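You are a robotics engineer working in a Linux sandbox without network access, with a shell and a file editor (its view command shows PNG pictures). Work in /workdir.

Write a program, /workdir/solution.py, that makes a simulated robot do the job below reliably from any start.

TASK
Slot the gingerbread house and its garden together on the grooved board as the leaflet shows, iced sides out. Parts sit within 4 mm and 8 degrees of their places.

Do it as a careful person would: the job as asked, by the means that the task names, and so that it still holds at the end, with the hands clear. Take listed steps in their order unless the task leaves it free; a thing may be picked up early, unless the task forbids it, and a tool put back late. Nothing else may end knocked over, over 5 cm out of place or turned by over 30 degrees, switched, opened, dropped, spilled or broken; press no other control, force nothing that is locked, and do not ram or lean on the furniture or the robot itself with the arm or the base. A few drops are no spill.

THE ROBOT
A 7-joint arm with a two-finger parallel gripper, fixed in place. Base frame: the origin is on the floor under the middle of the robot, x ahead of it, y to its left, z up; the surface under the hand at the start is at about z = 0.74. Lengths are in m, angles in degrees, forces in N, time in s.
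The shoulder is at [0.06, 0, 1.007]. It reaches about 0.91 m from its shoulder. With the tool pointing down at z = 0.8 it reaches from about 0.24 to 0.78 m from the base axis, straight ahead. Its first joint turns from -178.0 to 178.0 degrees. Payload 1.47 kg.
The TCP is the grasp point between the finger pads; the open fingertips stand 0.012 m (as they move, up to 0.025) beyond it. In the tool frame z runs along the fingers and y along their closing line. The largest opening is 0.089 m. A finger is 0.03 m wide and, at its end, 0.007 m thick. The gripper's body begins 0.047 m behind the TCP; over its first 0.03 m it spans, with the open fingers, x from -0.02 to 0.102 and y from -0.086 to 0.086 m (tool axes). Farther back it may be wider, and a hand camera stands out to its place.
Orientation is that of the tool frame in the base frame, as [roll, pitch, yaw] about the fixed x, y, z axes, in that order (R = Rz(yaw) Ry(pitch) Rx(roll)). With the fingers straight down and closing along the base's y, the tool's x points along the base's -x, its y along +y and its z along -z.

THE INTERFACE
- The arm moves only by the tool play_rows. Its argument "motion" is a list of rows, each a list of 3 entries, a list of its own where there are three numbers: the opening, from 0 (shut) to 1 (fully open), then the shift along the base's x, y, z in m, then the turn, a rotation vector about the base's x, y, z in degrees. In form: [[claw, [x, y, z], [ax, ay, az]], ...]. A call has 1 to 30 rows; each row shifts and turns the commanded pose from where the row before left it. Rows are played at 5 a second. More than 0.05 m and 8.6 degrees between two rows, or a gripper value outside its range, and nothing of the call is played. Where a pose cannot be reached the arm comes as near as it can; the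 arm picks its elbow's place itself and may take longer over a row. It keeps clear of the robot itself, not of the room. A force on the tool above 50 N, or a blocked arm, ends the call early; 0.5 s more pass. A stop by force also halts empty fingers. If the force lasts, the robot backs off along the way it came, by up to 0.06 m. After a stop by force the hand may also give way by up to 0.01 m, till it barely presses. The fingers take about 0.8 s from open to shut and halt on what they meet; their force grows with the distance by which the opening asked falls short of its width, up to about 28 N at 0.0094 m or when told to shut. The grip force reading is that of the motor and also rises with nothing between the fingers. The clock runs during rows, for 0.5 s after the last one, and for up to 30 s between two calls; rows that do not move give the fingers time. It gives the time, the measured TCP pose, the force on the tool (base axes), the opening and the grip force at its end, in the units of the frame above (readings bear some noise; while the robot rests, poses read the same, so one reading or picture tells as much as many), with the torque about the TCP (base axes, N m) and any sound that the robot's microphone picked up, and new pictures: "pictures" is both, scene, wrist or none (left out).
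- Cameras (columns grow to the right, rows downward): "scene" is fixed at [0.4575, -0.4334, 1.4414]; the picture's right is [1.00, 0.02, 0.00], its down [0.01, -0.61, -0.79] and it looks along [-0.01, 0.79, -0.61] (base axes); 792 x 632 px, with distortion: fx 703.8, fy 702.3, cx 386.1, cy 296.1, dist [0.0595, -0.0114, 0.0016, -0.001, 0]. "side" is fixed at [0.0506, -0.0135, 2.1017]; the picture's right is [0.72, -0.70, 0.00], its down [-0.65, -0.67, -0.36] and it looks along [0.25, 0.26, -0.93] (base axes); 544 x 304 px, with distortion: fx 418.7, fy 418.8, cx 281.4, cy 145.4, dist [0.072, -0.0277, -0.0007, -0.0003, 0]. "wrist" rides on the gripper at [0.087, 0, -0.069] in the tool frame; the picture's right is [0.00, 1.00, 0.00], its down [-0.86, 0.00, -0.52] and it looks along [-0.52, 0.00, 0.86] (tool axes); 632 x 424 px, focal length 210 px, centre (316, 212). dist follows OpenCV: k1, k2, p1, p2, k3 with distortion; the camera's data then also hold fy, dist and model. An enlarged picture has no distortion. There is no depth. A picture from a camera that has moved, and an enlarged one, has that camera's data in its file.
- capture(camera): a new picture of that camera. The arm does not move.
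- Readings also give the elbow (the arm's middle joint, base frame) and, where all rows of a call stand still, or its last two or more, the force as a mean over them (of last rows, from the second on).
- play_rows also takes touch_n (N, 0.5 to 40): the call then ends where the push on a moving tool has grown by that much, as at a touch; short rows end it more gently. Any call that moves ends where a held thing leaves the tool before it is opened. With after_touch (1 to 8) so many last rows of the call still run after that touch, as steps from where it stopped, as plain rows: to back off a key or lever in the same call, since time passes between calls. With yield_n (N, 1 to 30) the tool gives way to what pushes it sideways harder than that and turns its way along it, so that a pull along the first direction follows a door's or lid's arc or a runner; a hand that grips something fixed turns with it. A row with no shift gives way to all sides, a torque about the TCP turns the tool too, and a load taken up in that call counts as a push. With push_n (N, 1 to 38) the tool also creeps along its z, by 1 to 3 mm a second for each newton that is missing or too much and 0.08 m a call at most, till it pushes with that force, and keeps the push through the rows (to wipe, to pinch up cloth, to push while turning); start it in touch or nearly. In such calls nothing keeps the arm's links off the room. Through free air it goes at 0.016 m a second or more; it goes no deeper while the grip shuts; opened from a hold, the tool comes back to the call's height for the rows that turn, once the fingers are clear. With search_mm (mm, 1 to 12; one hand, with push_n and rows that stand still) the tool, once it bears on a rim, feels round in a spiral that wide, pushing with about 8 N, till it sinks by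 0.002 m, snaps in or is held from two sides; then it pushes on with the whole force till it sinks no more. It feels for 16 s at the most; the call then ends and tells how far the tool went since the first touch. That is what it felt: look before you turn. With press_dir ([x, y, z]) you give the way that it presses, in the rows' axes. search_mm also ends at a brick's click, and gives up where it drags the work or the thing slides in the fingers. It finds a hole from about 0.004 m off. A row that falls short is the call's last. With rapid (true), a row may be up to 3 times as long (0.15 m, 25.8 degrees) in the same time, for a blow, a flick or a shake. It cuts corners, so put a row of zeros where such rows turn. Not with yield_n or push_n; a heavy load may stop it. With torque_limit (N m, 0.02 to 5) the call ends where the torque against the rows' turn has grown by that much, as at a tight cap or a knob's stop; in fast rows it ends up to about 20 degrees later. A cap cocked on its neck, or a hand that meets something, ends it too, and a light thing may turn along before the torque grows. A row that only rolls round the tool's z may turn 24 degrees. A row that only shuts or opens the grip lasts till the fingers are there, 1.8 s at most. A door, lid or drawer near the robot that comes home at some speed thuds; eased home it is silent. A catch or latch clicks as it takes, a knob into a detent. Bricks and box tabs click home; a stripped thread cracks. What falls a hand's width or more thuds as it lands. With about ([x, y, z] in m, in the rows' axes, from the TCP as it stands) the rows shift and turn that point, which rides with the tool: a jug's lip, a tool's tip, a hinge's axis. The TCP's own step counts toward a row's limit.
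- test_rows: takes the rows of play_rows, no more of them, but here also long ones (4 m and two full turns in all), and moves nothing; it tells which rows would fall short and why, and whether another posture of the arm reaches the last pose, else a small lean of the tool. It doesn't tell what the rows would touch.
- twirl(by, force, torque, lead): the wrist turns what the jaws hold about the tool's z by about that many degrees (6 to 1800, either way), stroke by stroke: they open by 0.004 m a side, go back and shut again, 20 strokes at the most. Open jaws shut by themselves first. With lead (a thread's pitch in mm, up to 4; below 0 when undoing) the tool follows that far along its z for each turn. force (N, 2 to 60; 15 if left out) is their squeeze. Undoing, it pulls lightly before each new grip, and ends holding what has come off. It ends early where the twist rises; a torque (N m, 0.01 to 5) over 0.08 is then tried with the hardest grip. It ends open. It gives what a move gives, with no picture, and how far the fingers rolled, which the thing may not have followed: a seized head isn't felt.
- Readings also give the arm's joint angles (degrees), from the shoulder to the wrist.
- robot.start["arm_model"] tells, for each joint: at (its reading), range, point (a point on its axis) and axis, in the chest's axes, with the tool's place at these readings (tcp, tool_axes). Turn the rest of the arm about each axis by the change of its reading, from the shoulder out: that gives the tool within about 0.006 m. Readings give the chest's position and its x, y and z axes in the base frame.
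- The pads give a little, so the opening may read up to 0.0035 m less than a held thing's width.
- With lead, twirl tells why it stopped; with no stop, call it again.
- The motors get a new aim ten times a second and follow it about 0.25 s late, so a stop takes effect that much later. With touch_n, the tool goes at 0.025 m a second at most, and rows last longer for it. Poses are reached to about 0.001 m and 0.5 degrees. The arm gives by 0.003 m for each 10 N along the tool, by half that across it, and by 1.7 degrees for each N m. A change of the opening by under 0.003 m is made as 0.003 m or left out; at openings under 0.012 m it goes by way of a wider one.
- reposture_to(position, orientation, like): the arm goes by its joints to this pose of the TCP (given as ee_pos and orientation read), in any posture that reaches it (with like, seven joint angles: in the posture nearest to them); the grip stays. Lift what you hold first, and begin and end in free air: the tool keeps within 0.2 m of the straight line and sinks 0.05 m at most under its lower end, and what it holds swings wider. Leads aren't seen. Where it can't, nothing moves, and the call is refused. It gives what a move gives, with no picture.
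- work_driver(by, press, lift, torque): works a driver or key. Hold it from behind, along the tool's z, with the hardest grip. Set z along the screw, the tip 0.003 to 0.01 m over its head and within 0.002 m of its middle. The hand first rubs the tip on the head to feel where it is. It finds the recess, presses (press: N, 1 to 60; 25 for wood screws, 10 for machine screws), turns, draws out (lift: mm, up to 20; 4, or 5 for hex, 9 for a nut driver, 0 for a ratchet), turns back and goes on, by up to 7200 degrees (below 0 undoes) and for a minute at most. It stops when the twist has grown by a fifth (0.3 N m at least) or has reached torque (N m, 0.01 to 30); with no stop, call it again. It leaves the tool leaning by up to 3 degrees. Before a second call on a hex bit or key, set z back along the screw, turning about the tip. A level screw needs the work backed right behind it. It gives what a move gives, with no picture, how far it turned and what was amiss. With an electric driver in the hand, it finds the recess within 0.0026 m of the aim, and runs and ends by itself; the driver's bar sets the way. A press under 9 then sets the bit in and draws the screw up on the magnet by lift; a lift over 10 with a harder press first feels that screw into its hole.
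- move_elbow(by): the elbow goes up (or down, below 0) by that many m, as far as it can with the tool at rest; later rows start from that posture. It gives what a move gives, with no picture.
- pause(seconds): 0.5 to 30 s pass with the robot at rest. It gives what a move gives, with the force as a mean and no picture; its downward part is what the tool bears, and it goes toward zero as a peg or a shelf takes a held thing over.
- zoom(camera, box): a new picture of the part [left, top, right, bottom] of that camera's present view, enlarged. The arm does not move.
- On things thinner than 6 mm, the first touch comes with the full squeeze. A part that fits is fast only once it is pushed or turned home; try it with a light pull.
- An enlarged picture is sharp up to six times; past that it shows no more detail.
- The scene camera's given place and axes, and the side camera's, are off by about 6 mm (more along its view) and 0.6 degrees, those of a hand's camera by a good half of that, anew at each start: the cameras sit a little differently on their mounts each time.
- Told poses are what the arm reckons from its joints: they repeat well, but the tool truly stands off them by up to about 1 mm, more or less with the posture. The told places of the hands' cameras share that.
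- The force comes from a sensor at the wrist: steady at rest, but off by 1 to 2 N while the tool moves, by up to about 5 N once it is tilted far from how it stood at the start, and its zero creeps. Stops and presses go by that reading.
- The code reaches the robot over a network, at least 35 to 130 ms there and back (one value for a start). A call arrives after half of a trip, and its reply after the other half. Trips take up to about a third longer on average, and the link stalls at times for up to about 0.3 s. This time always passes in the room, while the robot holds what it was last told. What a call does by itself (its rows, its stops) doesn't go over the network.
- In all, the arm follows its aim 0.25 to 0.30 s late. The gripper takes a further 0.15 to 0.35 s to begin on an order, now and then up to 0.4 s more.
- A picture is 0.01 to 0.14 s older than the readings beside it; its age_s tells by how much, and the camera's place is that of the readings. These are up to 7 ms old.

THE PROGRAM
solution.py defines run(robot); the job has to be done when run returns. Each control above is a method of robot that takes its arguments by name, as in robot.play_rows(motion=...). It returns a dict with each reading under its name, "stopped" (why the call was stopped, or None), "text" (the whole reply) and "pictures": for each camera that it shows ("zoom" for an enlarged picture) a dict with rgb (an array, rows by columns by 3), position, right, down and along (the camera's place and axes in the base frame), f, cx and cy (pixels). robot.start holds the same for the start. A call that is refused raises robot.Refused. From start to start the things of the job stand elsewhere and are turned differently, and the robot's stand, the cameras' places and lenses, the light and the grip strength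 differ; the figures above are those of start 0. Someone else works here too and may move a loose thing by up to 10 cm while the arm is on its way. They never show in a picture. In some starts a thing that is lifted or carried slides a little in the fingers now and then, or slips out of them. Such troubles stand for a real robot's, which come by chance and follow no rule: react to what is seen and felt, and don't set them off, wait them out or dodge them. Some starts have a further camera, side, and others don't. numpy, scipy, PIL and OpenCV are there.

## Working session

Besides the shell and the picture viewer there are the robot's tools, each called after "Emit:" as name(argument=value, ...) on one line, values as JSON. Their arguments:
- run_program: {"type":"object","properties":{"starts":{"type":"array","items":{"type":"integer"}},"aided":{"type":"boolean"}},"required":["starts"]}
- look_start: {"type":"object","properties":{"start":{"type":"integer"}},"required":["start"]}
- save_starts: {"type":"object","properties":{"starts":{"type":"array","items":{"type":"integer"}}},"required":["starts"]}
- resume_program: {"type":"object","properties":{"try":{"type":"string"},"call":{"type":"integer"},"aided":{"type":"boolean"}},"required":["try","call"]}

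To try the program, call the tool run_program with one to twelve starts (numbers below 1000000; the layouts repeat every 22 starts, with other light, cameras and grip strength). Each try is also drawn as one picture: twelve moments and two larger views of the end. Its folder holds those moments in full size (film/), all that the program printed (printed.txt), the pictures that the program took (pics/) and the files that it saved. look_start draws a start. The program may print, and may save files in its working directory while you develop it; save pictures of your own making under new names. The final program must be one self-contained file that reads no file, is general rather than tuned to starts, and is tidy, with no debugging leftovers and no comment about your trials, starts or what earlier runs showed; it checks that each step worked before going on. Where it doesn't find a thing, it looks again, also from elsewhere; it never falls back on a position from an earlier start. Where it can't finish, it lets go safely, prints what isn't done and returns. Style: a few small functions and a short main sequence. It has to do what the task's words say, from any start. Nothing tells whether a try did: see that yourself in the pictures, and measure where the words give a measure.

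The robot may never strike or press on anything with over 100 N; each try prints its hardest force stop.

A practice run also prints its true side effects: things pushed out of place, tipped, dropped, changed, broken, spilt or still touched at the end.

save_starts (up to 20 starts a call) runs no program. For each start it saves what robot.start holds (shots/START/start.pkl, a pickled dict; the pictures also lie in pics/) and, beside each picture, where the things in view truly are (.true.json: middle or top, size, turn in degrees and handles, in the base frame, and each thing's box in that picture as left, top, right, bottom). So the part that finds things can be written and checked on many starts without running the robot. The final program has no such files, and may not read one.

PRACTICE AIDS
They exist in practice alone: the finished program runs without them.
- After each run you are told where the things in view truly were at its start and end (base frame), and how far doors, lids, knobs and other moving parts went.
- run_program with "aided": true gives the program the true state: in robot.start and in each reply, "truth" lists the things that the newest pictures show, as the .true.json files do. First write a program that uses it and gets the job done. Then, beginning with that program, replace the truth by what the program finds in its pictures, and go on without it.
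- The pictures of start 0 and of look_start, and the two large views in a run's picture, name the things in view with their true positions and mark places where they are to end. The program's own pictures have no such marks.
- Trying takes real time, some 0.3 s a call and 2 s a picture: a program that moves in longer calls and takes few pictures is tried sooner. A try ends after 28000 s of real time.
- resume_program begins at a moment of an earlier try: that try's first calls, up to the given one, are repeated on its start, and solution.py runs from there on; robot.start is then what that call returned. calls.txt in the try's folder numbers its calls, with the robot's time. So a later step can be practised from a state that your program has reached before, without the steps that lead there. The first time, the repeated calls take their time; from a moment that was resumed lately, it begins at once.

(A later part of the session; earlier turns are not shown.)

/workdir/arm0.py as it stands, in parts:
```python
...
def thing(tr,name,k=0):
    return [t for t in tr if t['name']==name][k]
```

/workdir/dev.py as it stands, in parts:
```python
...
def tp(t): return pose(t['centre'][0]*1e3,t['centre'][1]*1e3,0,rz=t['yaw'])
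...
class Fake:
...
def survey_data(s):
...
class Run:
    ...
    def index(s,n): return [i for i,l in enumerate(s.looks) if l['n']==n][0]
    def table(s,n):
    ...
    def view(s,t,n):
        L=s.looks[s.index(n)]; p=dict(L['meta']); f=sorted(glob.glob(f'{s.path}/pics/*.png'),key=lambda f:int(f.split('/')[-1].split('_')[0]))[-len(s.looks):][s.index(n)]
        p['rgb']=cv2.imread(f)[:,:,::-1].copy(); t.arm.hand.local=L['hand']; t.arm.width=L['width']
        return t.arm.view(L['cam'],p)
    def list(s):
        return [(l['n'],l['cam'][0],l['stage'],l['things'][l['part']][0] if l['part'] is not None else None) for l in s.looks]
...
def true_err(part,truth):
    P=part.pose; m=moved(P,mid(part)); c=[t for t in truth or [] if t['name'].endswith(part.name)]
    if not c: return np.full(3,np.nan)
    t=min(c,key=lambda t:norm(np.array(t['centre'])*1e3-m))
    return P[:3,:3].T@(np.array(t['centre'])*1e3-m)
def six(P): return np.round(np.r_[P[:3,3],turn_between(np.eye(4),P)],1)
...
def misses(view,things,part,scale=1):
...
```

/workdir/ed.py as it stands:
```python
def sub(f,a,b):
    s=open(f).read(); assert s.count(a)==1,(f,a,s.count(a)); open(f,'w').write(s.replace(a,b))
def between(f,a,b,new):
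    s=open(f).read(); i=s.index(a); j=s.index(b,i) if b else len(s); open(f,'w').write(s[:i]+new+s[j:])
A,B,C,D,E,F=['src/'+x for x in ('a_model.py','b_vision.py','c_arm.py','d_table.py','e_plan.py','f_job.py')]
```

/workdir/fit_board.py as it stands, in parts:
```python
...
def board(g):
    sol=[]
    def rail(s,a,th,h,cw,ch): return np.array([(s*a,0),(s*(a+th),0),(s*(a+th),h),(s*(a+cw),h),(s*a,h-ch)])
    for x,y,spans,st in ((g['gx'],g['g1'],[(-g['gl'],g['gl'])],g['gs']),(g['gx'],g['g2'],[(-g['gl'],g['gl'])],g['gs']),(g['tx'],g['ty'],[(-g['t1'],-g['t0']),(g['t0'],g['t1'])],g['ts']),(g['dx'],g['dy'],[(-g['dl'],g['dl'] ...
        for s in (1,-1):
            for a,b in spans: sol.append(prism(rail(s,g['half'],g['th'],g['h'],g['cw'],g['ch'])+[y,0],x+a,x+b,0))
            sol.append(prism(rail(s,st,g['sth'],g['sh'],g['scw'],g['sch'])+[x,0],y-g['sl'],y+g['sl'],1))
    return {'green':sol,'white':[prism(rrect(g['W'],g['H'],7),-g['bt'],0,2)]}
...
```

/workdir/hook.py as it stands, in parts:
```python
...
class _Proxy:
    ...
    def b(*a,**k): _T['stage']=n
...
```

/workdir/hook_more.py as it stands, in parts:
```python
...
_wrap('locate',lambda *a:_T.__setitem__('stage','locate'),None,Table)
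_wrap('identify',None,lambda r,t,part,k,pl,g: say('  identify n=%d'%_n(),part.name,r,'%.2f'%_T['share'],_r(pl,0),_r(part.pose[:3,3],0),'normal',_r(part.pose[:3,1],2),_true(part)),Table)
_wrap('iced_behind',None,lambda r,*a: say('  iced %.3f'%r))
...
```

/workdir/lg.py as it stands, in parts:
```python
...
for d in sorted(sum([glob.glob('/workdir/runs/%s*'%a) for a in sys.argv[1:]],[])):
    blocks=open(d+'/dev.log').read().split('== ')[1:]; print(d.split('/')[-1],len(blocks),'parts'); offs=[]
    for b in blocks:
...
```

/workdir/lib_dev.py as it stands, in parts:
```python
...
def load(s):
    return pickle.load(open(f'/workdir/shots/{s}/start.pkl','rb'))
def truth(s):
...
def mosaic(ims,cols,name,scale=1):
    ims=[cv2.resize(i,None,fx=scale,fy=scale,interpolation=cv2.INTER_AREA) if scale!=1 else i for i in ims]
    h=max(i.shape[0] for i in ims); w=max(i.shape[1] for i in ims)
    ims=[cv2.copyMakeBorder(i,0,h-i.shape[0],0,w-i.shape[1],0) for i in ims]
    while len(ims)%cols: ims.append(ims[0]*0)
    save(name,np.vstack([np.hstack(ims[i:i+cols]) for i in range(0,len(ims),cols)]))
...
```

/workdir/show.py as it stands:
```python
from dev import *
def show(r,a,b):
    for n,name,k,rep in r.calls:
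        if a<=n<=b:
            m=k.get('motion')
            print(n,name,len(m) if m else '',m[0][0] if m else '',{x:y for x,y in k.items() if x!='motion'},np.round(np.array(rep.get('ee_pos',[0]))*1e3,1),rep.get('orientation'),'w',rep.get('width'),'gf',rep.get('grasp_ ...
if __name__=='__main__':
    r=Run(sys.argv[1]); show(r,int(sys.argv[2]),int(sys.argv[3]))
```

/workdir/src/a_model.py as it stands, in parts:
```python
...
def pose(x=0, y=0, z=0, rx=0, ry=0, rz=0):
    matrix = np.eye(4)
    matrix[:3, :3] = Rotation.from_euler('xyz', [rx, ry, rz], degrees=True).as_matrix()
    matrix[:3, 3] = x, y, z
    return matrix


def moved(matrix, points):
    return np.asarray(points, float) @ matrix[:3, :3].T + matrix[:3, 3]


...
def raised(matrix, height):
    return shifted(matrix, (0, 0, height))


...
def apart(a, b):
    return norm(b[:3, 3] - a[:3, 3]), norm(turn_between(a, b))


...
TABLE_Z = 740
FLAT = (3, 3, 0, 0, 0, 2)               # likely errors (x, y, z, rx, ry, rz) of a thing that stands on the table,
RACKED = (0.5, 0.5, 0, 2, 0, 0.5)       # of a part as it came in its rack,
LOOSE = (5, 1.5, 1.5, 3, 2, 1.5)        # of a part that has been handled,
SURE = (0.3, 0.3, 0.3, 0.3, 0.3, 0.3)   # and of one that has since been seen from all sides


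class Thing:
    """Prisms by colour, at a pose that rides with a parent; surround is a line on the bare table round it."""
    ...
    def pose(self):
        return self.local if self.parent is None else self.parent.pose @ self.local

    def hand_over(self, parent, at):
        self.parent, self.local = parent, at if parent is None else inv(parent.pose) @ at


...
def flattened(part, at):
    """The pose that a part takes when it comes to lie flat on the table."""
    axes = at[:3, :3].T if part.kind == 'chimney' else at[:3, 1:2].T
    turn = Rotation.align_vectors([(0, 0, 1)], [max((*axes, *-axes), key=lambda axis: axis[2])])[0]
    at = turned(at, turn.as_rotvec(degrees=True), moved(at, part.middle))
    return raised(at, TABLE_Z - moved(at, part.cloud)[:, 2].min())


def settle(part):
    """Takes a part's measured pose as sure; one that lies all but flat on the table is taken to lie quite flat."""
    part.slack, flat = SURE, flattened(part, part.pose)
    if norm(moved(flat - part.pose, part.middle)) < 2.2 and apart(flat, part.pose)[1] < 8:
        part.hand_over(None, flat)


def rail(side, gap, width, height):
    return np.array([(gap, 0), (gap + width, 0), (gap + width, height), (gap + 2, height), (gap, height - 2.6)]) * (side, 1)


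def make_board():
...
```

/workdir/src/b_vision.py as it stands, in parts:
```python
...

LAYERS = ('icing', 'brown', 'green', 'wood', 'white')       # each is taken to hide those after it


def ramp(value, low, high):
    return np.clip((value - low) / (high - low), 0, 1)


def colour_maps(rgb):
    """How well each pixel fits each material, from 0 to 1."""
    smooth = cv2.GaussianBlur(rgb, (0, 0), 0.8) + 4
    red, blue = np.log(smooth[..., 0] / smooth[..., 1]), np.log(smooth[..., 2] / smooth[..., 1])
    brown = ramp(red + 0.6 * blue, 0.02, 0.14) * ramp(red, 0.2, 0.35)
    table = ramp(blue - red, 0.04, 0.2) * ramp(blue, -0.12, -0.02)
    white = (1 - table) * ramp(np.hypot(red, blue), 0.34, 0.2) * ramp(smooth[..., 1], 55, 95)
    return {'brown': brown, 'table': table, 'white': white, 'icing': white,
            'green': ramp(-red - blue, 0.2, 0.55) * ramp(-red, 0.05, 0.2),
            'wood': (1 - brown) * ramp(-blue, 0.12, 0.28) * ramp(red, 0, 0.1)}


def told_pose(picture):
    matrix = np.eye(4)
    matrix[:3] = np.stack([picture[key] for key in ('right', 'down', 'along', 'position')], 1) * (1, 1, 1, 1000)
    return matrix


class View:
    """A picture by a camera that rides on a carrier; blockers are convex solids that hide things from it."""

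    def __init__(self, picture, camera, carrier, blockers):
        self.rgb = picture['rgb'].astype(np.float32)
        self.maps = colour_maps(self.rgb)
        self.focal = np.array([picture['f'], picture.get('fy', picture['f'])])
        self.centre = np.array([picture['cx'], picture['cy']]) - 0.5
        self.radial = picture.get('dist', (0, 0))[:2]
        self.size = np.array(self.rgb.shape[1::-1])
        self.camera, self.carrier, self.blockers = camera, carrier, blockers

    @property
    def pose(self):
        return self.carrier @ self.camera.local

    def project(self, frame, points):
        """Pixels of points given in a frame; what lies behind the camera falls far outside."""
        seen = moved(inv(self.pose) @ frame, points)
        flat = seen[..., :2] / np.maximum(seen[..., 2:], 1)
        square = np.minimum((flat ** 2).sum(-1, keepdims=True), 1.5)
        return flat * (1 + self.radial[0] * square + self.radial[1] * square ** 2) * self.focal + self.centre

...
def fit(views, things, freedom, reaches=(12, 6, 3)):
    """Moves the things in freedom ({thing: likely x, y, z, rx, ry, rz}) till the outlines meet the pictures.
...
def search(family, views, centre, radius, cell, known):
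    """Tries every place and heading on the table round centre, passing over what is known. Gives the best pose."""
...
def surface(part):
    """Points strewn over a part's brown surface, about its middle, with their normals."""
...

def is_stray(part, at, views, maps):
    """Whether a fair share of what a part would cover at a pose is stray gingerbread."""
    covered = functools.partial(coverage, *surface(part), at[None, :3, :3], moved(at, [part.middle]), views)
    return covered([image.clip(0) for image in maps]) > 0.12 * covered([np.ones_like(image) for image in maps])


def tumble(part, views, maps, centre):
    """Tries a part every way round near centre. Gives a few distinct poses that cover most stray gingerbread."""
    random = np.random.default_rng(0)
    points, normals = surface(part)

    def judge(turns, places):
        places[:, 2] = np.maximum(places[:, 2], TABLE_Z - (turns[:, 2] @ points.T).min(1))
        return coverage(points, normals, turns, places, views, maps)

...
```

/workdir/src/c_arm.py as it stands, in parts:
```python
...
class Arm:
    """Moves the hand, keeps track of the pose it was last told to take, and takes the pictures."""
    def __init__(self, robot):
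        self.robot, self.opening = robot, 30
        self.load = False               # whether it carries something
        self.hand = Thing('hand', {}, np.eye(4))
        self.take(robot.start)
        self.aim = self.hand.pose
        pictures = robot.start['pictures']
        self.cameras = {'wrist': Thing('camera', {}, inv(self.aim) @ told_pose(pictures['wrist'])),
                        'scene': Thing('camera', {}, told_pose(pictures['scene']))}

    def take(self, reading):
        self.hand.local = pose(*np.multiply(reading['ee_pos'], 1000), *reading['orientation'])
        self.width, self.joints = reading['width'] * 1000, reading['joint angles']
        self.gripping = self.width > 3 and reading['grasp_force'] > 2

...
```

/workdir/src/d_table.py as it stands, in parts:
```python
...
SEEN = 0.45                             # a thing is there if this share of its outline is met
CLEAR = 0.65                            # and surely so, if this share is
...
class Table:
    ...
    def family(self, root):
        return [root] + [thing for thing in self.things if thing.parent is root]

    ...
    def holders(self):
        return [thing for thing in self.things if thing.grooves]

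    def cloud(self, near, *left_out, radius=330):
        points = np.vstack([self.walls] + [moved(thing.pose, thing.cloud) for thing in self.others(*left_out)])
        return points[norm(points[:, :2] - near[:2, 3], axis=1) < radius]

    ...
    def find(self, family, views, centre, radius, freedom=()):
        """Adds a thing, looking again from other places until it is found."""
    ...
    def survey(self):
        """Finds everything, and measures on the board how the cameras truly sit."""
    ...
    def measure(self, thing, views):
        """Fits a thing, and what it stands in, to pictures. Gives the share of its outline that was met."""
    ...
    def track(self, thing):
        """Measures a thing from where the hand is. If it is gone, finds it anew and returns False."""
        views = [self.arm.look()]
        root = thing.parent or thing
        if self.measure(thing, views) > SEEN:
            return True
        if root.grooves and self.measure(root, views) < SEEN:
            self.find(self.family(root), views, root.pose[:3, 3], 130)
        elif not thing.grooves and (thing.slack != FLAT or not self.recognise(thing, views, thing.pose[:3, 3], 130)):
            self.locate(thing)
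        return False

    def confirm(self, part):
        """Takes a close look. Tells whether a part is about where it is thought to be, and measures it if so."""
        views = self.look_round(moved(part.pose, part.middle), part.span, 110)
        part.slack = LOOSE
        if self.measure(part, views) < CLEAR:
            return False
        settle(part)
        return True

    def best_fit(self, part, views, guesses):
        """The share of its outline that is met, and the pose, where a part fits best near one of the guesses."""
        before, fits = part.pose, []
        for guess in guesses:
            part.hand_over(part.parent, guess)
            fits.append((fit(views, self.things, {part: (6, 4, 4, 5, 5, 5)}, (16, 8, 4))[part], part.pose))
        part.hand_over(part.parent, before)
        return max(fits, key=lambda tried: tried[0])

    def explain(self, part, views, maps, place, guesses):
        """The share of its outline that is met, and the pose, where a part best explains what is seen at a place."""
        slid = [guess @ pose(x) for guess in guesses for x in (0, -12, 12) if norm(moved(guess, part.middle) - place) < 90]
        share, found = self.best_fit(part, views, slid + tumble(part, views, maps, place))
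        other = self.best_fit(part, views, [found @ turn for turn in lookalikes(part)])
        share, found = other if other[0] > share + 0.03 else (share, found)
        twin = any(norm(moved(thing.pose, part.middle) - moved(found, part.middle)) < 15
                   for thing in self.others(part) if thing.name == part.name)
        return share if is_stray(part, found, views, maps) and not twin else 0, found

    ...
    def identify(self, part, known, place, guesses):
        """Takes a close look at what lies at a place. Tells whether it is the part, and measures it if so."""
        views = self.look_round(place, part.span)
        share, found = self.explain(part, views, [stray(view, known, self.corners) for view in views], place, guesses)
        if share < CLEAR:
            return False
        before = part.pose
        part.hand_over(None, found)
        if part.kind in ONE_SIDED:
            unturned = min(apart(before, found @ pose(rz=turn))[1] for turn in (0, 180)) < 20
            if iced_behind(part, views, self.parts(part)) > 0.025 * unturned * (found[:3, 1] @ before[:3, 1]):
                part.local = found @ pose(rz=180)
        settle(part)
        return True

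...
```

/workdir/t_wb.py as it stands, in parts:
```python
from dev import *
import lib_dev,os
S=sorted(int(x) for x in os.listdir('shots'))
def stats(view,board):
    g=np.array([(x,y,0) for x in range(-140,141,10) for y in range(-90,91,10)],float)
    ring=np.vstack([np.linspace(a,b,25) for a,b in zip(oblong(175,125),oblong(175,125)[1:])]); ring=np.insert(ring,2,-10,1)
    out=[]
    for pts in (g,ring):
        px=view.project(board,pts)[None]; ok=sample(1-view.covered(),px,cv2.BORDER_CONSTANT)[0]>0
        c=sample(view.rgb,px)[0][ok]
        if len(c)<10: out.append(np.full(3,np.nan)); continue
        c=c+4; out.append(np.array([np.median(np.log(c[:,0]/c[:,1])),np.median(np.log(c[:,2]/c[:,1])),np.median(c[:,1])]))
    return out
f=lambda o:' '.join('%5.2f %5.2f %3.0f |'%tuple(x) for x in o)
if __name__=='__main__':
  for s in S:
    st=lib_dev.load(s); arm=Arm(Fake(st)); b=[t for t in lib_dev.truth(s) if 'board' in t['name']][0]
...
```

```bash
cd /workdir && cat > t_v.py <<'EOF'
from dev import *
r=Run('033_start22')
def four(n):
    i=r.index(n); return [L['n'] for L in r.looks[i-3:i+1]]
for n,nn in ((223,226),(261,264),(495,498),(516,519),(473,476),(84,87)):
    ns=four(n); nn=r.looks[r.index(n)+1]['n']
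    t,_=r.table(nn); part=t.things[r.looks[r.index(n)]['part']]; V=[r.view(t,k) for k in ns]; tr=r.looks[r.index(n)]['truth']
    print(n,part.name,'err',true_err(part,tr).round(1))
    for k in ns: print('   ',[c[3]['joint angles'] for c in r.calls if c[0]==k-1])
    cam=t.arm.cameras['wrist']
    for v in V: v.camera=Thing('c',{},cam.local.copy())
    met=fit(V,t.things,{part:LOOSE,**{h:FLAT for h in t.holders()},**{v.camera:(1,1,1,.3,.3,.3) for v in V}},(6,3,3,3))
    print('  ->','%.2f'%met[part],true_err(part,tr).round(1),[six(inv(cam.local)@v.camera.local).tolist() for v in V])
EOF
python3 t_v.py
```

```text
223 short tree err [-1.4 -2.1 -1.8]
    [[21.1, -17.0, 1.3, 132.0, 0.9, 47.2, -0.8]]
    [[13.8, 9.3, -4.8, 98.8, 0.9, 66.8, -0.6]]
    [[6.9, -17.3, -9.8, 132.1, -4.4, 47.3, 3.3]]
    [[14.8, -32.5, -4.8, 142.2, -2.9, 57.5, 2.4]]
  -> 0.88 [-1.7 -2.3 -1.1] [[-0.9, 1.9, -0.7, 0.3, 0.1, 0.0], [0.6, -0.4, -0.9, 0.0, 0.1, 0.2], [0.7, -0.8, -0.3, -0.2, 0.0, 0.1], [-1.0, -0.1, -0.1, -0.1, 0.1, 0.1]]
261 short tree err [-0.9 -2.5 -2. ]
    [[42.1, -17.8, -17.9, 131.7, -8.1, 47.8, 6.5]]
    [[33.9, 10.5, -26.9, 98.4, 5.4, 67.4, -3.5]]
    [[30.6, -20.0, -31.2, 131.7, -15.1, 48.5, 11.3]]
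    [[33.6, -34.8, -20.3, 141.8, -14.7, 59.1, 12.1]]
  -> 0.88 [-1.7 -2.3 -1.1] [[-1.0, 2.0, -1.0, 0.2, 0.1, 0.0], [0.6, -0.4, -1.0, -0.0, 0.1, 0.2], [0.6, -1.0, -0.4, -0.1, 0.1, 0.1], [-1.0, -0.1, -0.3, -0.0, 0.2, 0.1]]
495 fence err [1.6 0.8 2.6]
    [[-60.6, 25.2, 128.5, 129.0, -27.7, 51.7, 20.4]]
    [[-66.3, -19.0, 108.1, 101.3, 20.0, 66.6, -13.9]]
    [[-19.5, -25.8, 52.3, 128.8, 28.2, 52.2, -21.1]]
    [[-0.3, -43.0, 41.4, 141.0, 36.2, 59.6, -28.9]]
  -> 0.96 [1.4 1.9 0.5] [[-0.1, -0.0, -1.0, -0.0, -0.0, -0.1], [0.5, 0.7, -0.8, 0.1, -0.3, -0.1], [-0.2, 0.2, -0.7, 0.0, -0.1, -0.0], [-0.1, 0.5, -1.7, -0.0, -0.1, -0.1]]
516 fence err [ 1.   0.2 -0.7]
    [[-55.6, 27.8, 124.9, 128.5, -31.7, 53.5, 23.2]]
    [[-10.7, 18.1, 69.7, 101.1, -19.7, 66.7, 13.2]]
    [[-18.7, -25.5, 51.8, 129.0, 27.6, 51.7, -20.7]]
    [[-1.2, -43.5, 42.2, 140.8, 36.9, 60.0, -29.1]]
  -> 0.96 [0.9 1.6 0.3] [[0.1, 0.1, -1.0, -0.0, -0.1, -0.1], [0.6, -0.1, 0.8, 0.0, -0.2, -0.1], [-0.3, 0.3, -0.8, -0.0, -0.2, -0.0], [-0.2, 0.4, -1.9, -0.0, -0.2, -0.0]]
473 fence err [1.3 1.4 1.7]
    [[25.2, -38.5, 43.7, 138.1, 35.1, 57.6, -27.1]]
    [[-3.0, 0.5, 66.6, 109.8, -0.5, 65.0, 0.5]]
    [[4.0, -35.0, 38.3, 138.9, 29.4, 54.4, -22.9]]
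    [[15.3, -45.2, 36.3, 140.0, 28.1, 74.4, -25.9]]
  -> 0.93 [0.3 1.7 0.4] [[-0.4, 0.3, 0.1, 0.1, -0.1, 0.0], [0.4, 0.0, 0.8, -0.0, -0.1, -0.1], [0.2, -0.4, -0.6, -0.1, -0.1, -0.0], [-0.4, -0.3, -0.5, -0.1, -0.2, -0.1]]
84 wall err [ 0.1  0.5 -1. ]
    [[2.4, -27.4, 45.6, 139.4, 29.2, 45.4, -22.0]]
    [[-14.2, 4.2, 55.4, 114.4, -4.4, 56.1, 3.0]]
    [[-15.0, -25.2, 40.6, 139.7, 24.9, 44.2, -18.6]]
    [[-2.8, -39.8, 37.1, 146.1, 29.2, 58.7, -23.7]]
  -> 0.95 [-0.7  2.  -0.4] [[1.5, -0.1, -1.0, 0.2, -0.2, -0.2], [-0.1, -0.2, -0.8, 0.1, 0.0, -0.0], [-0.7, 0.4, -1.4, 0.2, 0.0, -0.1], [-0.5, 1.4, 0.4, 0.5, -0.1, 0.1]]
```

```bash
cd /workdir && cat > t_v.py <<'EOF'
from dev import *
ims=[]
for name,n in (('033_start22',207),('033_start22',226),('032_start0',None),('032_start8',None)):
    r=Run(name)
    if n is None: n=[L['n'] for L in r.looks if L['stage']=='take' and L['things'][L['part']][0]=='short tree'][0]
    t,part=r.table(n); v=r.view(t,n); print(name,n,t.measure(part,[v]))
    if part.parent: print(t.measure(part.parent,[v]),t.measure(part,[v]))
    c=v.project(part.pose,part.middle)*5; im=misses(v,t.things,part,5); x,y=c.astype(int); ims.append(im[max(0,y-250):y+250,max(0,x-300):x+300])
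mosaic(ims,2,'v')
EOF
python3 t_v.py
```

```text
033_start22 207 0.29545454545454547
0.8782051282051282 0.3181818181818182
033_start22 226 0.4222222222222222
032_start0 178 0.6129032258064516
0.954248366013072 0.5666666666666667
032_start8 175 0.475
0.9649122807017544 0.425
```

View /workdir/pics/v.png

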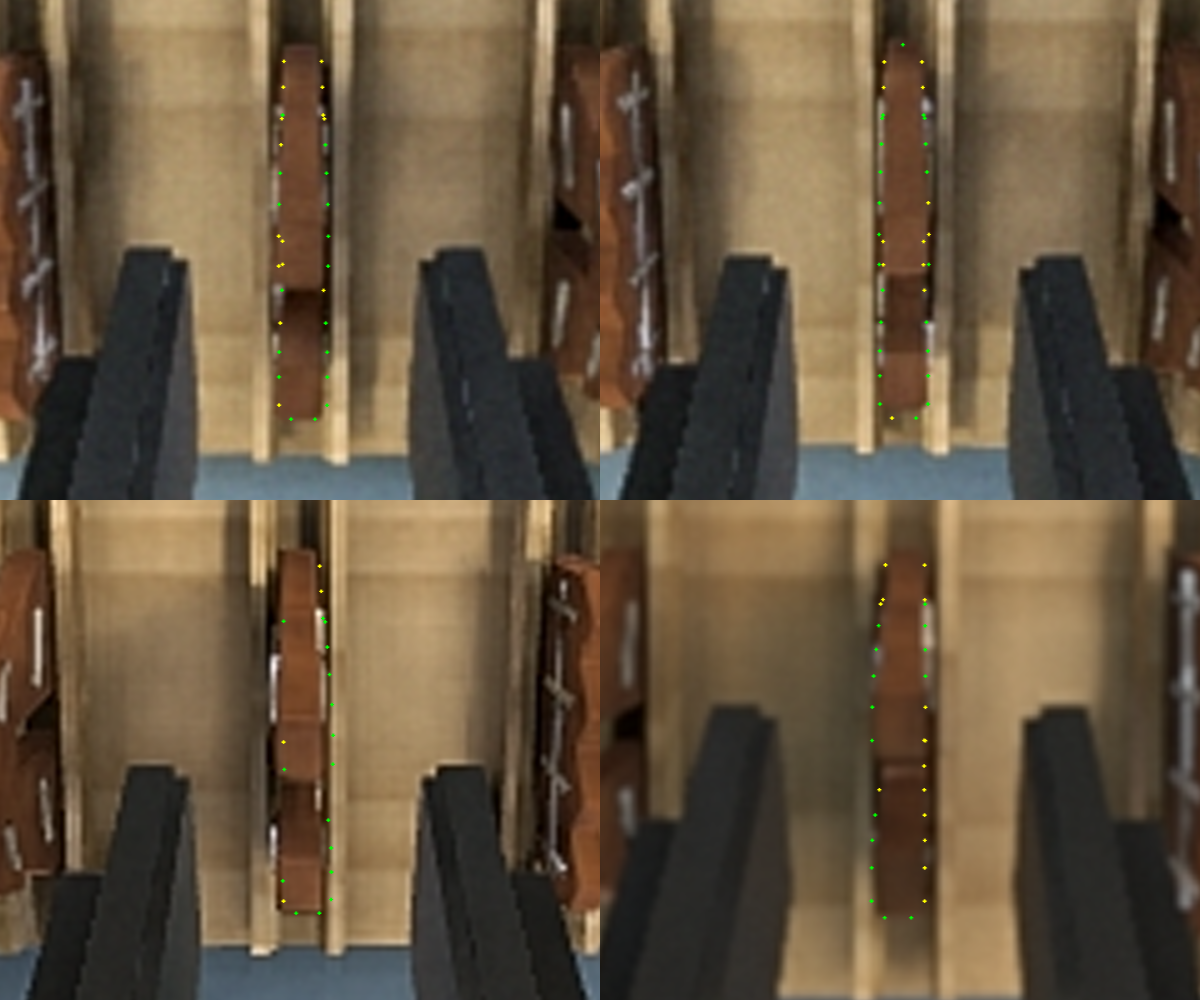

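```bash
cd /workdir && cat > /tmp/e1.py <<'EOF'
import sys; sys.path.insert(0,'/workdir')
from ed import *
between(B,'def colour_maps(rgb):',"    brown = ramp(",'''def hues(rgb):
    """The logarithms of red and of blue over green."""
    smooth = cv2.GaussianBlur(rgb, (0, 0), 0.8) + 4
    return np.log(smooth[..., 0] / smooth[..., 1]), np.log(smooth[..., 2] / smooth[..., 1])


def white_balance(rgb):
    """The gains that bring the table, the bluest large surface in a picture, to its usual colour."""
    red, blue = hues(np.float32(rgb))
    lit = rgb[..., 1] > 50
    table = lit & (blue - red > np.percentile((blue - red)[lit], 90))
    for _ in range(5):
        hue = np.median(red[table]), np.median(blue[table])
        table = lit & (np.hypot(red - hue[0], blue - hue[1]) < 0.06)
    return np.float32(np.exp([TABLE_HUE[0] - hue[0], 0, TABLE_HUE[1] - hue[1]]))


def colour_maps(rgb):
    """How well each pixel fits each material, from 0 to 1."""
    red, blue = hues(rgb)
''')
sub(B,"ramp(smooth[..., 1], 55, 95)","ramp(rgb[..., 1], 50, 90)")
sub(B,"# each is taken to hide those after it\n","# each is taken to hide those after it\nTABLE_HUE = (-0.2, 0.13)\n")
sub(B,"self.rgb = picture['rgb'].astype(np.float32)","self.rgb = picture['rgb'] * camera.gains")
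sub(B,"""        self.camera, self.carrier, self.blockers = camera, carrier, blockers
""","""        self.camera, self.carrier, self.blockers = camera, carrier, blockers
        self.sway = Thing('sway', {}, np.eye(4))                # the error of the arm's reckoning in this posture
""")
sub(B,"return self.carrier @ self.camera.local\n","return self.carrier @ self.camera.local @ self.sway.local\n")
sub(C,"""        self.cameras = {'wrist': Thing('camera', {}, inv(self.aim) @ told_pose(pictures['wrist'])),
                        'scene': Thing('camera', {}, told_pose(pictures['scene']))}
""","""        self.cameras = {'wrist': Camera(pictures['wrist'], self.aim), 'scene': Camera(pictures['scene'], np.eye(4))}
""")
between(B,'def told_pose(picture):','class View:','''class Camera(Thing):
    """How a camera sits on its carrier, and how its colours are put right."""

    def __init__(self, picture, carrier):
        told = np.stack([picture[key] for key in ('right', 'down', 'along', 'position')], 1) * (1, 1, 1, 1000)
        super().__init__('camera', {}, inv(carrier) @ np.vstack([told, (0, 0, 0, 1)]))
        self.gains = white_balance(picture['rgb'])


''')
EOF
python3 /tmp/e1.py; cat > t_v.py <<'EOF'
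from t_wb import *
R=[]
for s in S:
    st=lib_dev.load(s); arm=Arm(Fake(st)); b=[t for t in lib_dev.truth(s) if 'board' in t['name']][0]
    B=tp(b); B[2,3]=750
    R.append(np.ravel([stats(arm.view(c,st['pictures'][c]),B) for c in ('wrist','scene')]))
R=np.array(R); S=np.array(S)
for j in range(12): o=np.argsort(R[:,j]); print(j,'%.3f %.3f'%(np.nanmean(R[:,j]),np.nanstd(R[:,j])),R[o[:3],j].round(2),S[o[:3]],R[o[-3:],j].round(2),S[o[-3:]])
EOF
python3 t_v.py
```

```text
0 -0.007 0.011 [-0.03 -0.03 -0.03] [28  7 47] [0.01 0.01 0.02] [89  1  4]
1 -0.033 0.013 [-0.06 -0.06 -0.06] [23 67 32] [-0.01 -0.   -0.  ] [ 5 30 24]
2 190.533 19.869 [140.62 155.28 160.6 ] [52 53 67] [235.98 236.66 238.  ] [ 4  2 75]
3 -0.198 0.011 [-0.21 -0.21 -0.21] [69 91 28] [-0.19 -0.18 -0.14] [45 50  4]
4 0.138 0.010 [0.11 0.12 0.12] [ 4 29 50] [0.15 0.15 0.16] [92 10 24]
5 115.895 11.732 [83.   99.2  99.42] [52 70 53] [134.21 142.26 143.02] [ 6 75  2]
6 -0.010 0.010 [-0.03 -0.03 -0.03] [50 72  7] [0.   0.   0.01] [68 48 89]
7 -0.027 0.014 [-0.06 -0.05 -0.05] [29 89  1] [-0.01  0.    0.01] [27 72 51]
8 179.835 14.476 [141.12 149.06 150.79] [72 48 22] [201.59 201.66 204.56] [89 91 52]
9 -0.200 0.011 [-0.22 -0.21 -0.21] [51  7 73] [-0.19 -0.19 -0.13] [26  1 69]
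10 0.139 0.020 [0.03 0.11 0.11] [69 89  1] [0.16 0.16 0.17] [72 46 51]
11 109.052 9.273 [85.82 89.58 92.24] [72 48 22] [123.79 126.09 128.29] [46 71  3]
```

```bash
cd /workdir && cat > /tmp/e2.py <<'EOF'
import sys; sys.path.insert(0,'/workdir')
from ed import *
sub(A,"""LOOSE = (5, 1.5, 1.5, 3, 2, 1.5)        # of a part that has been handled,
SURE = (0.3, 0.3, 0.3, 0.3, 0.3, 0.3)   # and of one that has since been seen from all sides
""","""LOOSE = (5, 1.5, 1.5, 3, 2, 1.5)        # of a part that has been handled,
SWAY = (0.7, 0.7, 0.7, 0.2, 0.2, 0.2)   # and of the hand camera's pose
""")
sub(A,"""    part.slack, flat = SURE, flattened(part, part.pose)
""","""    part.slack, flat = (*(1.5 - 1.2 * np.abs(part.pose[2, :3])), 0.3, 0.3, 0.3), flattened(part, part.pose)
""")
between(B,'def is_stray(','def tumble(','''def filled(part, at, views, maps):
    """The share of what a part would cover at a pose that the maps show to be gingerbread."""
    covered = functools.partial(coverage, *surface(part), at[None, :3, :3], moved(at, [part.middle]), views)
    return covered([image.clip(0) for image in maps])[0] / (covered([np.ones_like(image) for image in maps])[0] + 1e-9)


''')
sub(D,"return share if is_stray(part, found, views, maps) and not twin else 0, found","return share if filled(part, found, views, maps) > 0.12 and not twin else 0, found")
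sub(D,"""        if root.grooves and self.measure(root, views) < SEEN:
            self.find(self.family(root), views, root.pose[:3, 3], 130)
        elif not""","""        if root.grooves and self.measure(root, views) < SEEN:
            self.find(self.family(root), views, root.pose[:3, 3], 130)
        elif not thing.grooves and filled(thing, thing.pose, views, [views[0].maps['brown']]) > 0.7:
            return True                         # seen edge on, a part shows little of its outline
        elif not""")
sub(D,"""        if self.measure(part, views) < CLEAR:
            return False
        settle(part)
        return True
""","""        if self.measure(part, views) < CLEAR:
            return False
        self.refine(part, views)
        return True

    def refine(self, part, views):
        \"\"\"Measures a part against the board or rack beside it, so that the arm's errors cancel.\"\"\"
        beside = [holder for holder in self.holders()
                  if norm(moved(holder.pose, holder.cloud) - part.pose[:3, 3], axis=1).min() < 60]
        freedom = {part: LOOSE, **dict.fromkeys(beside, FLAT), **{view.sway: SWAY for view in views}}
        fit(views, self.things, freedom, (5, 3, 3))
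        settle(part)
""")
sub(D,"""                part.local = found @ pose(rz=180)
        settle(part)
""","""                part.local = found @ pose(rz=180)
        self.refine(part, views)
""")
EOF
python3 /tmp/e2.py; grep -n "SURE\|is_stray\|told_pose" *.py src/*.py | grep -v "^solution\|^main\|^arm0" | cut -c1-150; cat > t_v.py <<'EOF'
from dev import *
import glob
for name in sys.argv[1:]:
    r=Run(name); log=open(r.path+'/dev.log').read(); import re; E=[]; t0=time.time()
    for n in sorted(set(map(int,re.findall(r'(?:measure|identify) n=(\d+)',log)))):
        i=r.index(n) if n in [L['n'] for L in r.looks] else None
        if i is None or r.looks[i]['key']!='zoom' or i+1>=len(r.looks): continue
        if not re.search(r'(measure n=%d [a-z ]+ 0\.[789]|identify n=%d [a-z ]+ True)'%(n,n),log): continue
        t,part=r.table(n); V=[r.view(t,L['n']) for L in r.looks[i-3:i+1]]; tr=r.looks[i]['truth']
        if part is None: continue
        if 'identify n=%d '%n in log:
            t2,p2=r.table(r.looks[i+1]['n']); p2=t2.things[t.things.index(part)]; part.hand_over(None,p2.pose)
        else:
            part.slack=LOOSE; t.measure(part,V)
        def e():
            d=part.pose[:3,:3]@true_err(part,tr); b=[x for x in tr if 'board' in x['name']]
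            if b and norm(part.pose[:2,3]-t.board.pose[:2,3])<180: d[:2]-=np.array(b[0]['centre'][:2])*1e3-t.board.pose[:2,3]
            return d
        e0=e(); t.refine(part,V); e1=e(); E.append(np.r_[e0,e1])
        if max(abs(e1))>2: print('  ',n,part.name,e0.round(1),e1.round(1))
    E=np.array(E); E=E[np.abs(E).max(1)<10]; print(name,len(E),'mean',E.mean(0).round(1),'rms',np.sqrt((E**2).mean(0)).round(1),'max',np.abs(E).max(0).round(1),'%.0fs'%(time.time()-t0),flush=True)
EOF
(python3 t_v.py 033_start22 032_start0 032_start8 > /tmp/o1 2>&1 &  python3 t_v.py 033_start32 033_start25 032_start6 > /tmp/o2 2>&1; wait); cat /tmp/o1 /tmp/o2
```

```text
   183 chimney [-0.7 -2.1  0.3] [-0.6 -2.3  0.3]
   223 short tree [-2.5 -0.5 -1.8] [-2.6 -0.7 -1.2]
   242 short tree [-2.6 -0.9 -2.7] [-2.8 -0.6 -1.2]
   261 short tree [-2.4 -1.1 -2.1] [-2.7 -0.6 -1.1]
   280 short tree [-2.4 -1.4 -2.4] [-2.7 -0.9 -1.1]
   297 short tree [-2.6 -1.2 -2.6] [-2.9 -0.8 -1.2]
   323 short tree [0.8 0.  0.8] [ 0.7 -0.4  2.9]
   373 tall tree [-2.1 -0.7 -3.1] [-2.4 -0.2 -1.7]
   398 tall tree [ 0.5 -2.4 -2. ] [ 0.3 -2.7 -0.5]
   424 tall tree [-1.3 -1.9 -2.8] [-1.7 -1.3 -2.1]
   473 fence [0.1 0.7 1.7] [0.2 0.6 2.4]
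033_start22 24 mean [-0.6 -0.1 -0.5 -0.6  0.  -0.2] rms [1.3 1.1 1.7 1.4 1.1 1.2] max [2.6 2.4 3.1 2.9 2.7 2.9] 133s
032_start0 12 mean [0.1 0.7 0.1 0.1 0.7 0.3] rms [0.4 0.9 0.5 0.4 0.8 0.6] max [0.7 1.5 1.  0.7 1.5 1.3] 108s
032_start8 12 mean [ 0.1 -0.7  0.7  0.2 -0.6  0.9] rms [0.4 0.8 0.9 0.4 0.8 1.1] max [0.9 1.3 1.7 0.8 1.3 1.8] 92s
   210 chimney [-49.8 -86.9  -0. ] [-49.8 -86.9  -0. ]
   302 short tree [-94.4  33.9  25.5] [-94.4  33.9  25.5]
   323 short tree [103.6 -60.8  24.5] [103.6 -60.8  24.5]
033_start32 9 mean [0.4 0.3 0.1 0.2 0.2 0.4] rms [0.6 0.6 0.7 0.9 0.5 0.5] max [1.2 1.3 1.3 1.8 1.1 0.8] 61s
   153 roof [-0.4  0.3  0.6] [-0.5  0.8  2.1]
   358 tall tree [ 0.2  0.5 -1.9] [-0.6  2.  -2.5]
   428 fence [0.8 0.3 4. ] [0.9 0.9 4.6]
033_start25 19 mean [ 0.7 -0.2 -0.   0.6 -0.1  0.3] rms [0.9 0.6 1.2 0.9 0.7 1.4] max [1.8 1.1 4.  1.6 2.  4.6] 118s
   269 short tree [-0.2  0.8  1.6] [-0.1  0.8  2. ]
   293 tall tree [ 0.3  0.1 -0.1] [0.8 1.5 2.3]
032_start6 20 mean [0.2 0.1 0.3 0.1 0.3 0.7] rms [0.5 0.4 1.  0.5 0.7 1.2] max [1.1 0.8 2.1 0.9 1.5 2.3] 152s
```

```bash
cd /workdir && cat > /tmp/e3.py <<'EOF'
import sys; sys.path.insert(0,'/workdir')
from ed import *
sub(A,"""LOOSE = (5, 1.5, 1.5, 3, 2, 1.5)        # of a part that has been handled,
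SWAY = (0.7, 0.7, 0.7, 0.2, 0.2, 0.2)   # and of the hand camera's pose
""","""LOOSE = (5, 1.5, 1.5, 3, 2, 1.5)        # and of a part that has been handled
""")
between(A,'def settle(part):','def rail(','''def settle(part, holders):
    """Takes a part's measured pose as sure, and the part to rest on the table or a holder where it all but does."""
    part.slack, flat = (*(1.5 - 1.2 * np.abs(part.pose[2, :3])), 0.3, 0.3, 0.3), flattened(part, part.pose)
    if norm(moved(flat - part.pose, part.middle)) < 3 and apart(flat, part.pose)[1] < 8:
        return part.hand_over(None, flat)
    foot = min(moved(part.pose, part.cloud), key=lambda point: point[2])
    below = [holder for holder in holders if (np.abs(moved(inv(holder.pose), foot)) < holder.cloud.max(0))[:2].all()]
    for level in [holder.pose[2, 3] for holder in below] + [TABLE_Z]:
        if -6 < foot[2] - level < 3:
            return part.hand_over(part.parent, raised(part.pose, level - foot[2]))


''')
sub(B,"""        self.sway = Thing('sway', {}, np.eye(4))                # the error of the arm's reckoning in this posture
""","")
sub(B," @ self.sway.local\n","\n")
between(D,"        self.refine(part, views)\n        return True\n\n    def refine","    def best_fit","""        settle(part, self.holders())
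        return True

""")
sub(D,"self.refine(part, views)","settle(part, self.holders())")
EOF
python3 /tmp/e3.py; python3 t_survey.py 0 5; cat > t_v.py <<'EOF'
from dev import *
# replay the survey of a run with the present code
for name in sys.argv[1:]:
    r=Run(name); t,_=r.table(r.looks[0]['n']); t.things=[]; t.board=make_board(); q=list(r.looks); arm=t.arm; arm.hand.local=Arm(Fake(r.start)).hand.local
    used=[]
    def look(c='wrist'):
        L=q.pop(0); used.append(L['n']); return r.view(t,L['n'])
    arm.travel=lambda *a:None; arm.look=look
    try: t.survey()
    except Exception as e: print('fail',repr(e))
    print(name,used,[(x.name,six(x.pose)[[0,1,5]].tolist()) for x in t.things if x.parent is None])
    print({x['name']:(x['centre'],x['yaw']) for L in r.looks[:3] for x in L['truth'] if any(k in x['name'] for k in ('board','chimney','rack','leaf'))})
EOF
python3 t_v.py 033_start30
```

```text
0 boar  0.7  -0.2 wind  0.6  -0.4 door  1.1  -0.2 leaf  3.4  -0.1 chim  0.8   0.8 [1209.  686.] 45.0 2346 8.4s
5 boar  0.9   0.1 wind  0.7  -0.0 door  0.2   0.5 leaf  3.5  -0.4 chim  0.8   1.5 [1223.  806.] 45.0 2576 8.3s
033_start30 [3, 5, 7, 8, 10, 12, 14, 16] [('board', [459.7, -229.4, 76.2]), ('rack', [460.8, -547.1, -77.4]), ('rack', [421.2, 114.8, -84.0]), ('leaflet', [715.8, -173.0, -97.9]), ('chimney', [643.2, 102.2, 102.8])]
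{'grooved board': ([0.459, -0.229, 0.749], 76.0), 'gingerbread chimney': ([0.642, 0.102, 0.762], 101.0), 'cooling rack': ([0.46, -0.545, 0.75], -78.0), 'leaflet': ([0.809, -0.185, 0.873], -98.0)}
```

```bash
cd /workdir && python3 t_survey.py 0 1 2 3 4 5 6 7 8 9 10
```

```text
0 boar  0.7  -0.2 wind  0.6  -0.4 door  1.1  -0.2 leaf  3.4  -0.1 chim  0.8   0.8 [1209.  686.] 45.0 2346 8.1s
1 boar  0.2  -0.3 wind  0.5  -0.0 door  0.2  -0.3 leaf  3.6   0.4 chim  0.4   0.3 [1209.  700.] 45.0 2392 7.4s
2 boar  1.5  -0.3 wind  1.0  -0.2 door  1.7  -0.5 leaf  3.7  -0.0 chim  0.5  -0.1 [1216.  700.] 45.0 2392 8.0s
3 boar  0.5  -0.2 wind  0.9   0.1 door  0.4  -0.1 leaf  2.3   0.0 chim  1.1   0.2 [ 690. 1210.] 0.0 2346 7.6s
4 boar  0.5  -0.0 wind  0.2   0.2 door  0.4   0.3 leaf  2.5   0.3 chim  0.2  -0.8 [1216.  693.] 45.0 2346 7.4s
5 boar  0.9   0.1 wind  0.7  -0.0 door  0.2   0.5 leaf  3.5  -0.4 chim  0.8   1.5 [1223.  806.] 45.0 2576 8.1s
6 boar  0.6   0.1 wind  0.5   0.3 door  0.4  -0.5 leaf  2.7  -0.0 chim  0.3  -0.4 [1209.  686.] 45.0 2346 7.8s
7 boar  0.4   0.4 wind  0.9  -0.3 door  0.3   0.5 leaf  2.4   0.3 chim  0.7  -0.7 [ 680. 1210.] 0.0 2346 8.3s
8 boar  0.9   0.1 wind  0.5   0.7 door  1.3  -0.3 leaf  1.7  -0.1 chim  1.4  -0.1 [1220.  690.] 0.0 2346 8.4s
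9 boar  0.3   0.1 wind  0.5  -0.4 door  0.4   0.3 leaf  2.7  -0.4 chim  1.4   1.2 [1210.  690.] 0.0 2346 8.7s
10 boar  1.3  -0.1 wind  1.6   0.2 door  0.4  -0.5 leaf  4.1  -0.4 chim  1.3   0.4 [1223.  707.] 45.0 2392 9.1s
```

View /workdir/pics/v.png

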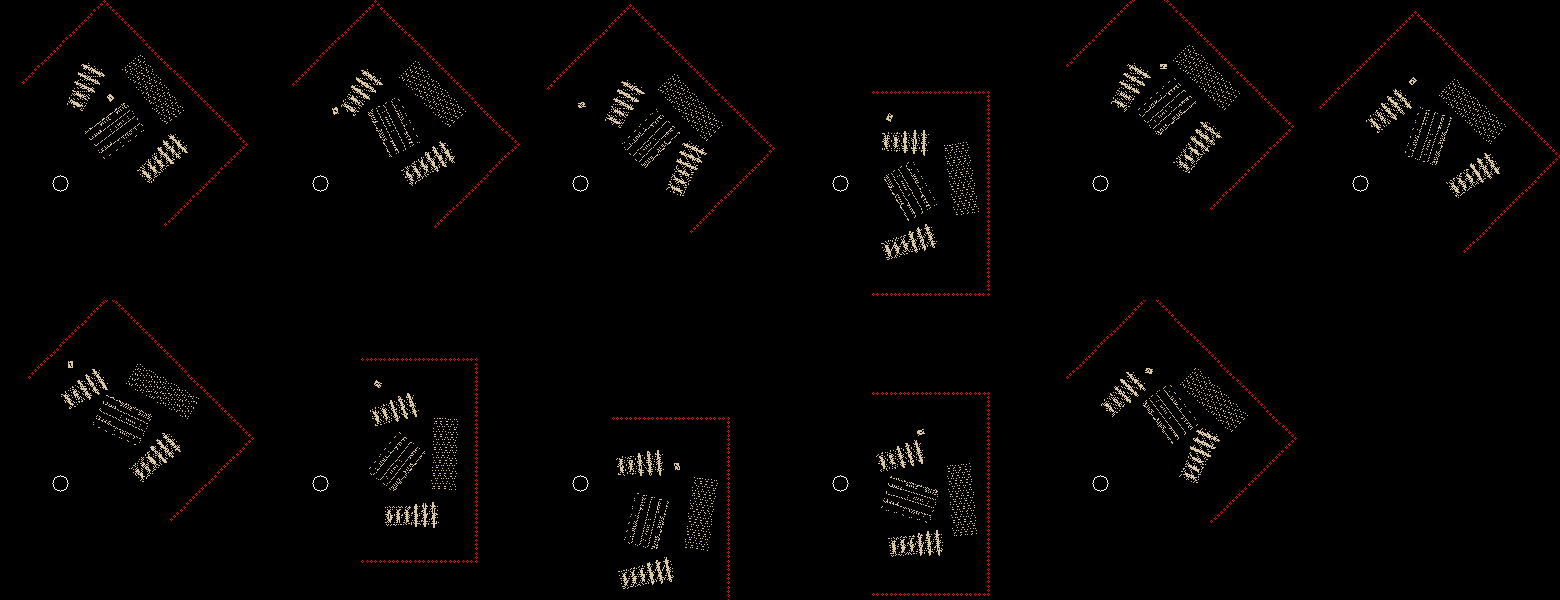

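```bash
cd /workdir && python3 - <<'EOF'
from ed import *
sub(B,"table = ramp(blue - red, 0.04, 0.2) * ramp(blue, -0.12, -0.02)","table = ramp(blue - red, 0.08, 0.26) * ramp(blue, -0.08, 0.02)")
EOF
python3 t_survey.py 1 2 5 10; cat > t_v.py <<'EOF'
from dev import *
arm,V,tr=survey_data(5)
ims=[]
for v in V['survey']+V['cal'][:3]:
    ims.append(np.uint8(np.clip(v.rgb*0.8+v.maps['table'][...,None]*(0,0,120),0,255)))
mosaic(ims,3,'v',0.7)
EOF
python3 t_v.py
```

```text
1 boar  0.3  -0.3 wind  0.5  -0.0 door  0.1  -0.3 leaf  3.6   0.4 chim  0.4   0.3 [1209.  693.] 45.0 2346 7.8s
2 boar  1.5  -0.3 wind  1.0  -0.2 door  1.7  -0.5 leaf  3.7  -0.0 chim  0.5   0.4 [1209.  693.] 45.0 2346 8.7s
5 boar  0.9   0.1 wind  0.7  -0.0 door  0.2   0.5 leaf  3.5  -0.4 chim  0.8   1.7 [1209.  693.] 45.0 2346 8.8s
10 boar  1.3  -0.1 wind  1.6   0.2 door  0.4  -0.5 leaf  4.0  -0.4 chim  1.3   0.4 [1216.  700.] 45.0 2392 8.5s
```

View /workdir/pics/v.png

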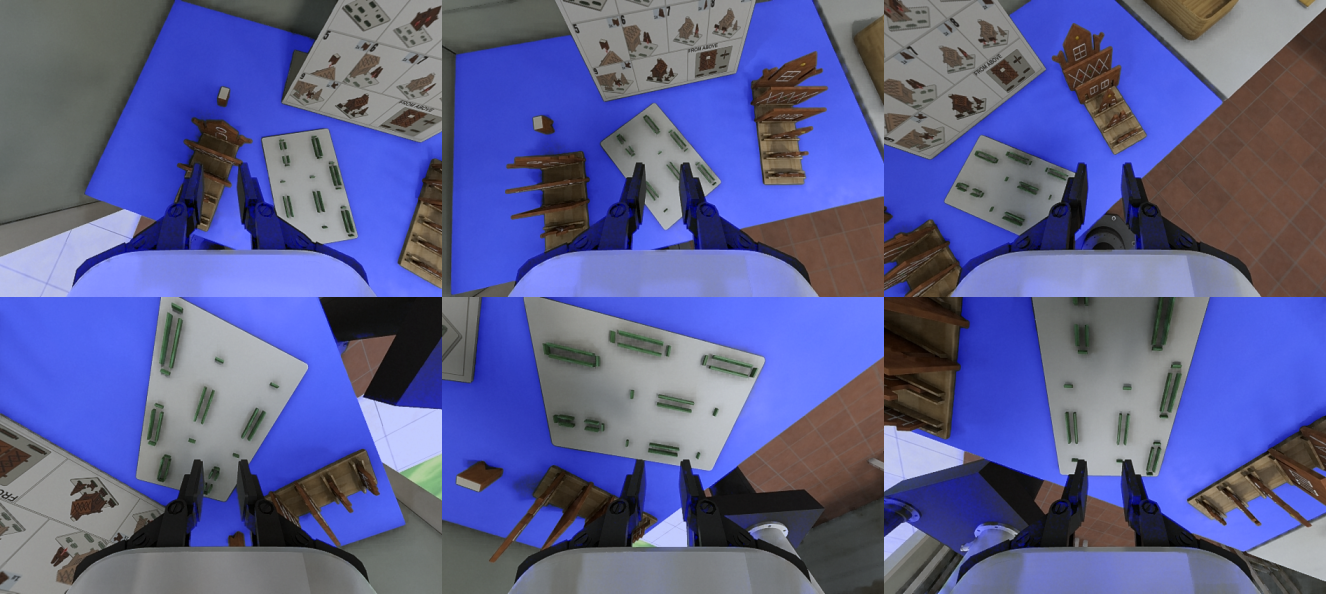

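```bash
cd /workdir && python3 - <<'EOF'
from ed import *
sub(B,"'table': table, 'white': white, 'icing': white,","'white': white, 'icing': white, 'table': table * ramp(abs(rgb[..., 1] - 125), 95, 70),")
EOF
python3 lg.py 033_start24 | cut -c1-600; python3 show.py 033_start24 232 240 | cut -c1-260
```

```text
033_start24 8 parts
== chimney #155 
  plan F0 > board 0 depth 10 | held #161 w 34.4/36 |  ! 163 None ['heard: thud'] | LET FALL at [307 369 956] | 
  id #181 chimney True 0.97 [305 457 769] [305 458 748] normal [0.45 0.89 0.00] [-1.2 -0.3 0.2] yaw 0 tilt 0 | review #181 7 
  plan F10 > board 10 depth 10 | held #195 w 34.4/36 | touch #200 [0.3 -0 0.9 -0.1 -0.3 -0.1] | in place True
== short tree #210 
  plan F20 > board 20 depth 12 | m #213 0.53 [0.5 0 -0.0] yaw 1 tilt 0 | held #216 w 6.4/7 |  ! 218 None ['heard: thud'] | LET FALL at [586 174 921] | 
  id #236 short tree True 0.97 [529 181 761] [525 214 763] normal [-0.18 -0.14 0.97] [-0.3 -0.1 -0.9] yaw -180 tilt 98 | review #236 8 
  plan E38 > board 60 depth 12 |  ! 238 None ['heard: thud, thud'] | reach #242 True [-1.2 0.1 -0.8] | 
  id #262 short tree False 0.28 [357 174 768] [522 215 775] normal [-0.17 -0.14 0.98] [-127.4 240.8 -39.7] yaw -66 tilt 48 | 
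  id #278 short tree False 0.30 [362 180 768] [522 215 775] normal [-0.17 -0.14 0.98] [-129 240.7 -42.9] yaw -65 tilt 48 | m #286 0.01 [-109.9 244.6 10.4] yaw -75 tilt 48 | m #294 0.01 [-166.7 21.6 209.9] yaw -98 tilt 34
   plain offsets 0(0.95) 0(0.96) 1(0.96) 1(0.97) 1(0.99) 0(0.93)
232 zoom   {'camera': 'wrist', 'box': [216, 87, 412, 219]} [0.] None w None gf None F None None None
233 play_rows 9 0.34 {} [ 450.    43.4 1022.7] [179.8, -18.1, 6.2] w 0.03 gf 0.0 F [0.5, -0.1, 0.6] None [-26.2, -34.9, 27.6, 141.1, 21.6, 53.8, -16.9]
234 zoom   {'camera': 'wrist', 'box': [145, 83, 324, 203]} [0.] None w None gf None F None None None
235 play_rows 8 0.34 {} [ 367.7  118.7 1022.4] [179.7, -6.1, 21.0] w 0.03 gf 0.1 F [0.4, -0.3, 0.3] None [-13.9, -39.6, 27.3, 139.5, 19.0, 71.5, -17.6]
236 zoom   {'camera': 'wrist', 'box': [217, 0, 409, 129]} [0.] None w None gf None F None None None
237 test_rows 30 0.34 {} [0.] None w None gf None F None None None
238 play_rows 24 0.72 {} [515.  173.9 835.1] [-166.4, 36.0, -75.1] w 0.064 gf 0.1 F [0.3, -0.2, 0.1] None [-27.0, 15.0, 37.9, 132.2, 51.8, 35.6, 45.5]
239 capture   {'camera': 'wrist'} [0.] None w None gf None F None None None
240 play_rows 12 0.72 {} [523.  176.6 790.2] [-166.4, 36.0, -75.5] w 0.064 gf 0.0 F [0.4, -0.3, 0.3] None [-24.8, 24.0, 36.8, 130.3, 52.3, 28.7, 41.8]
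```

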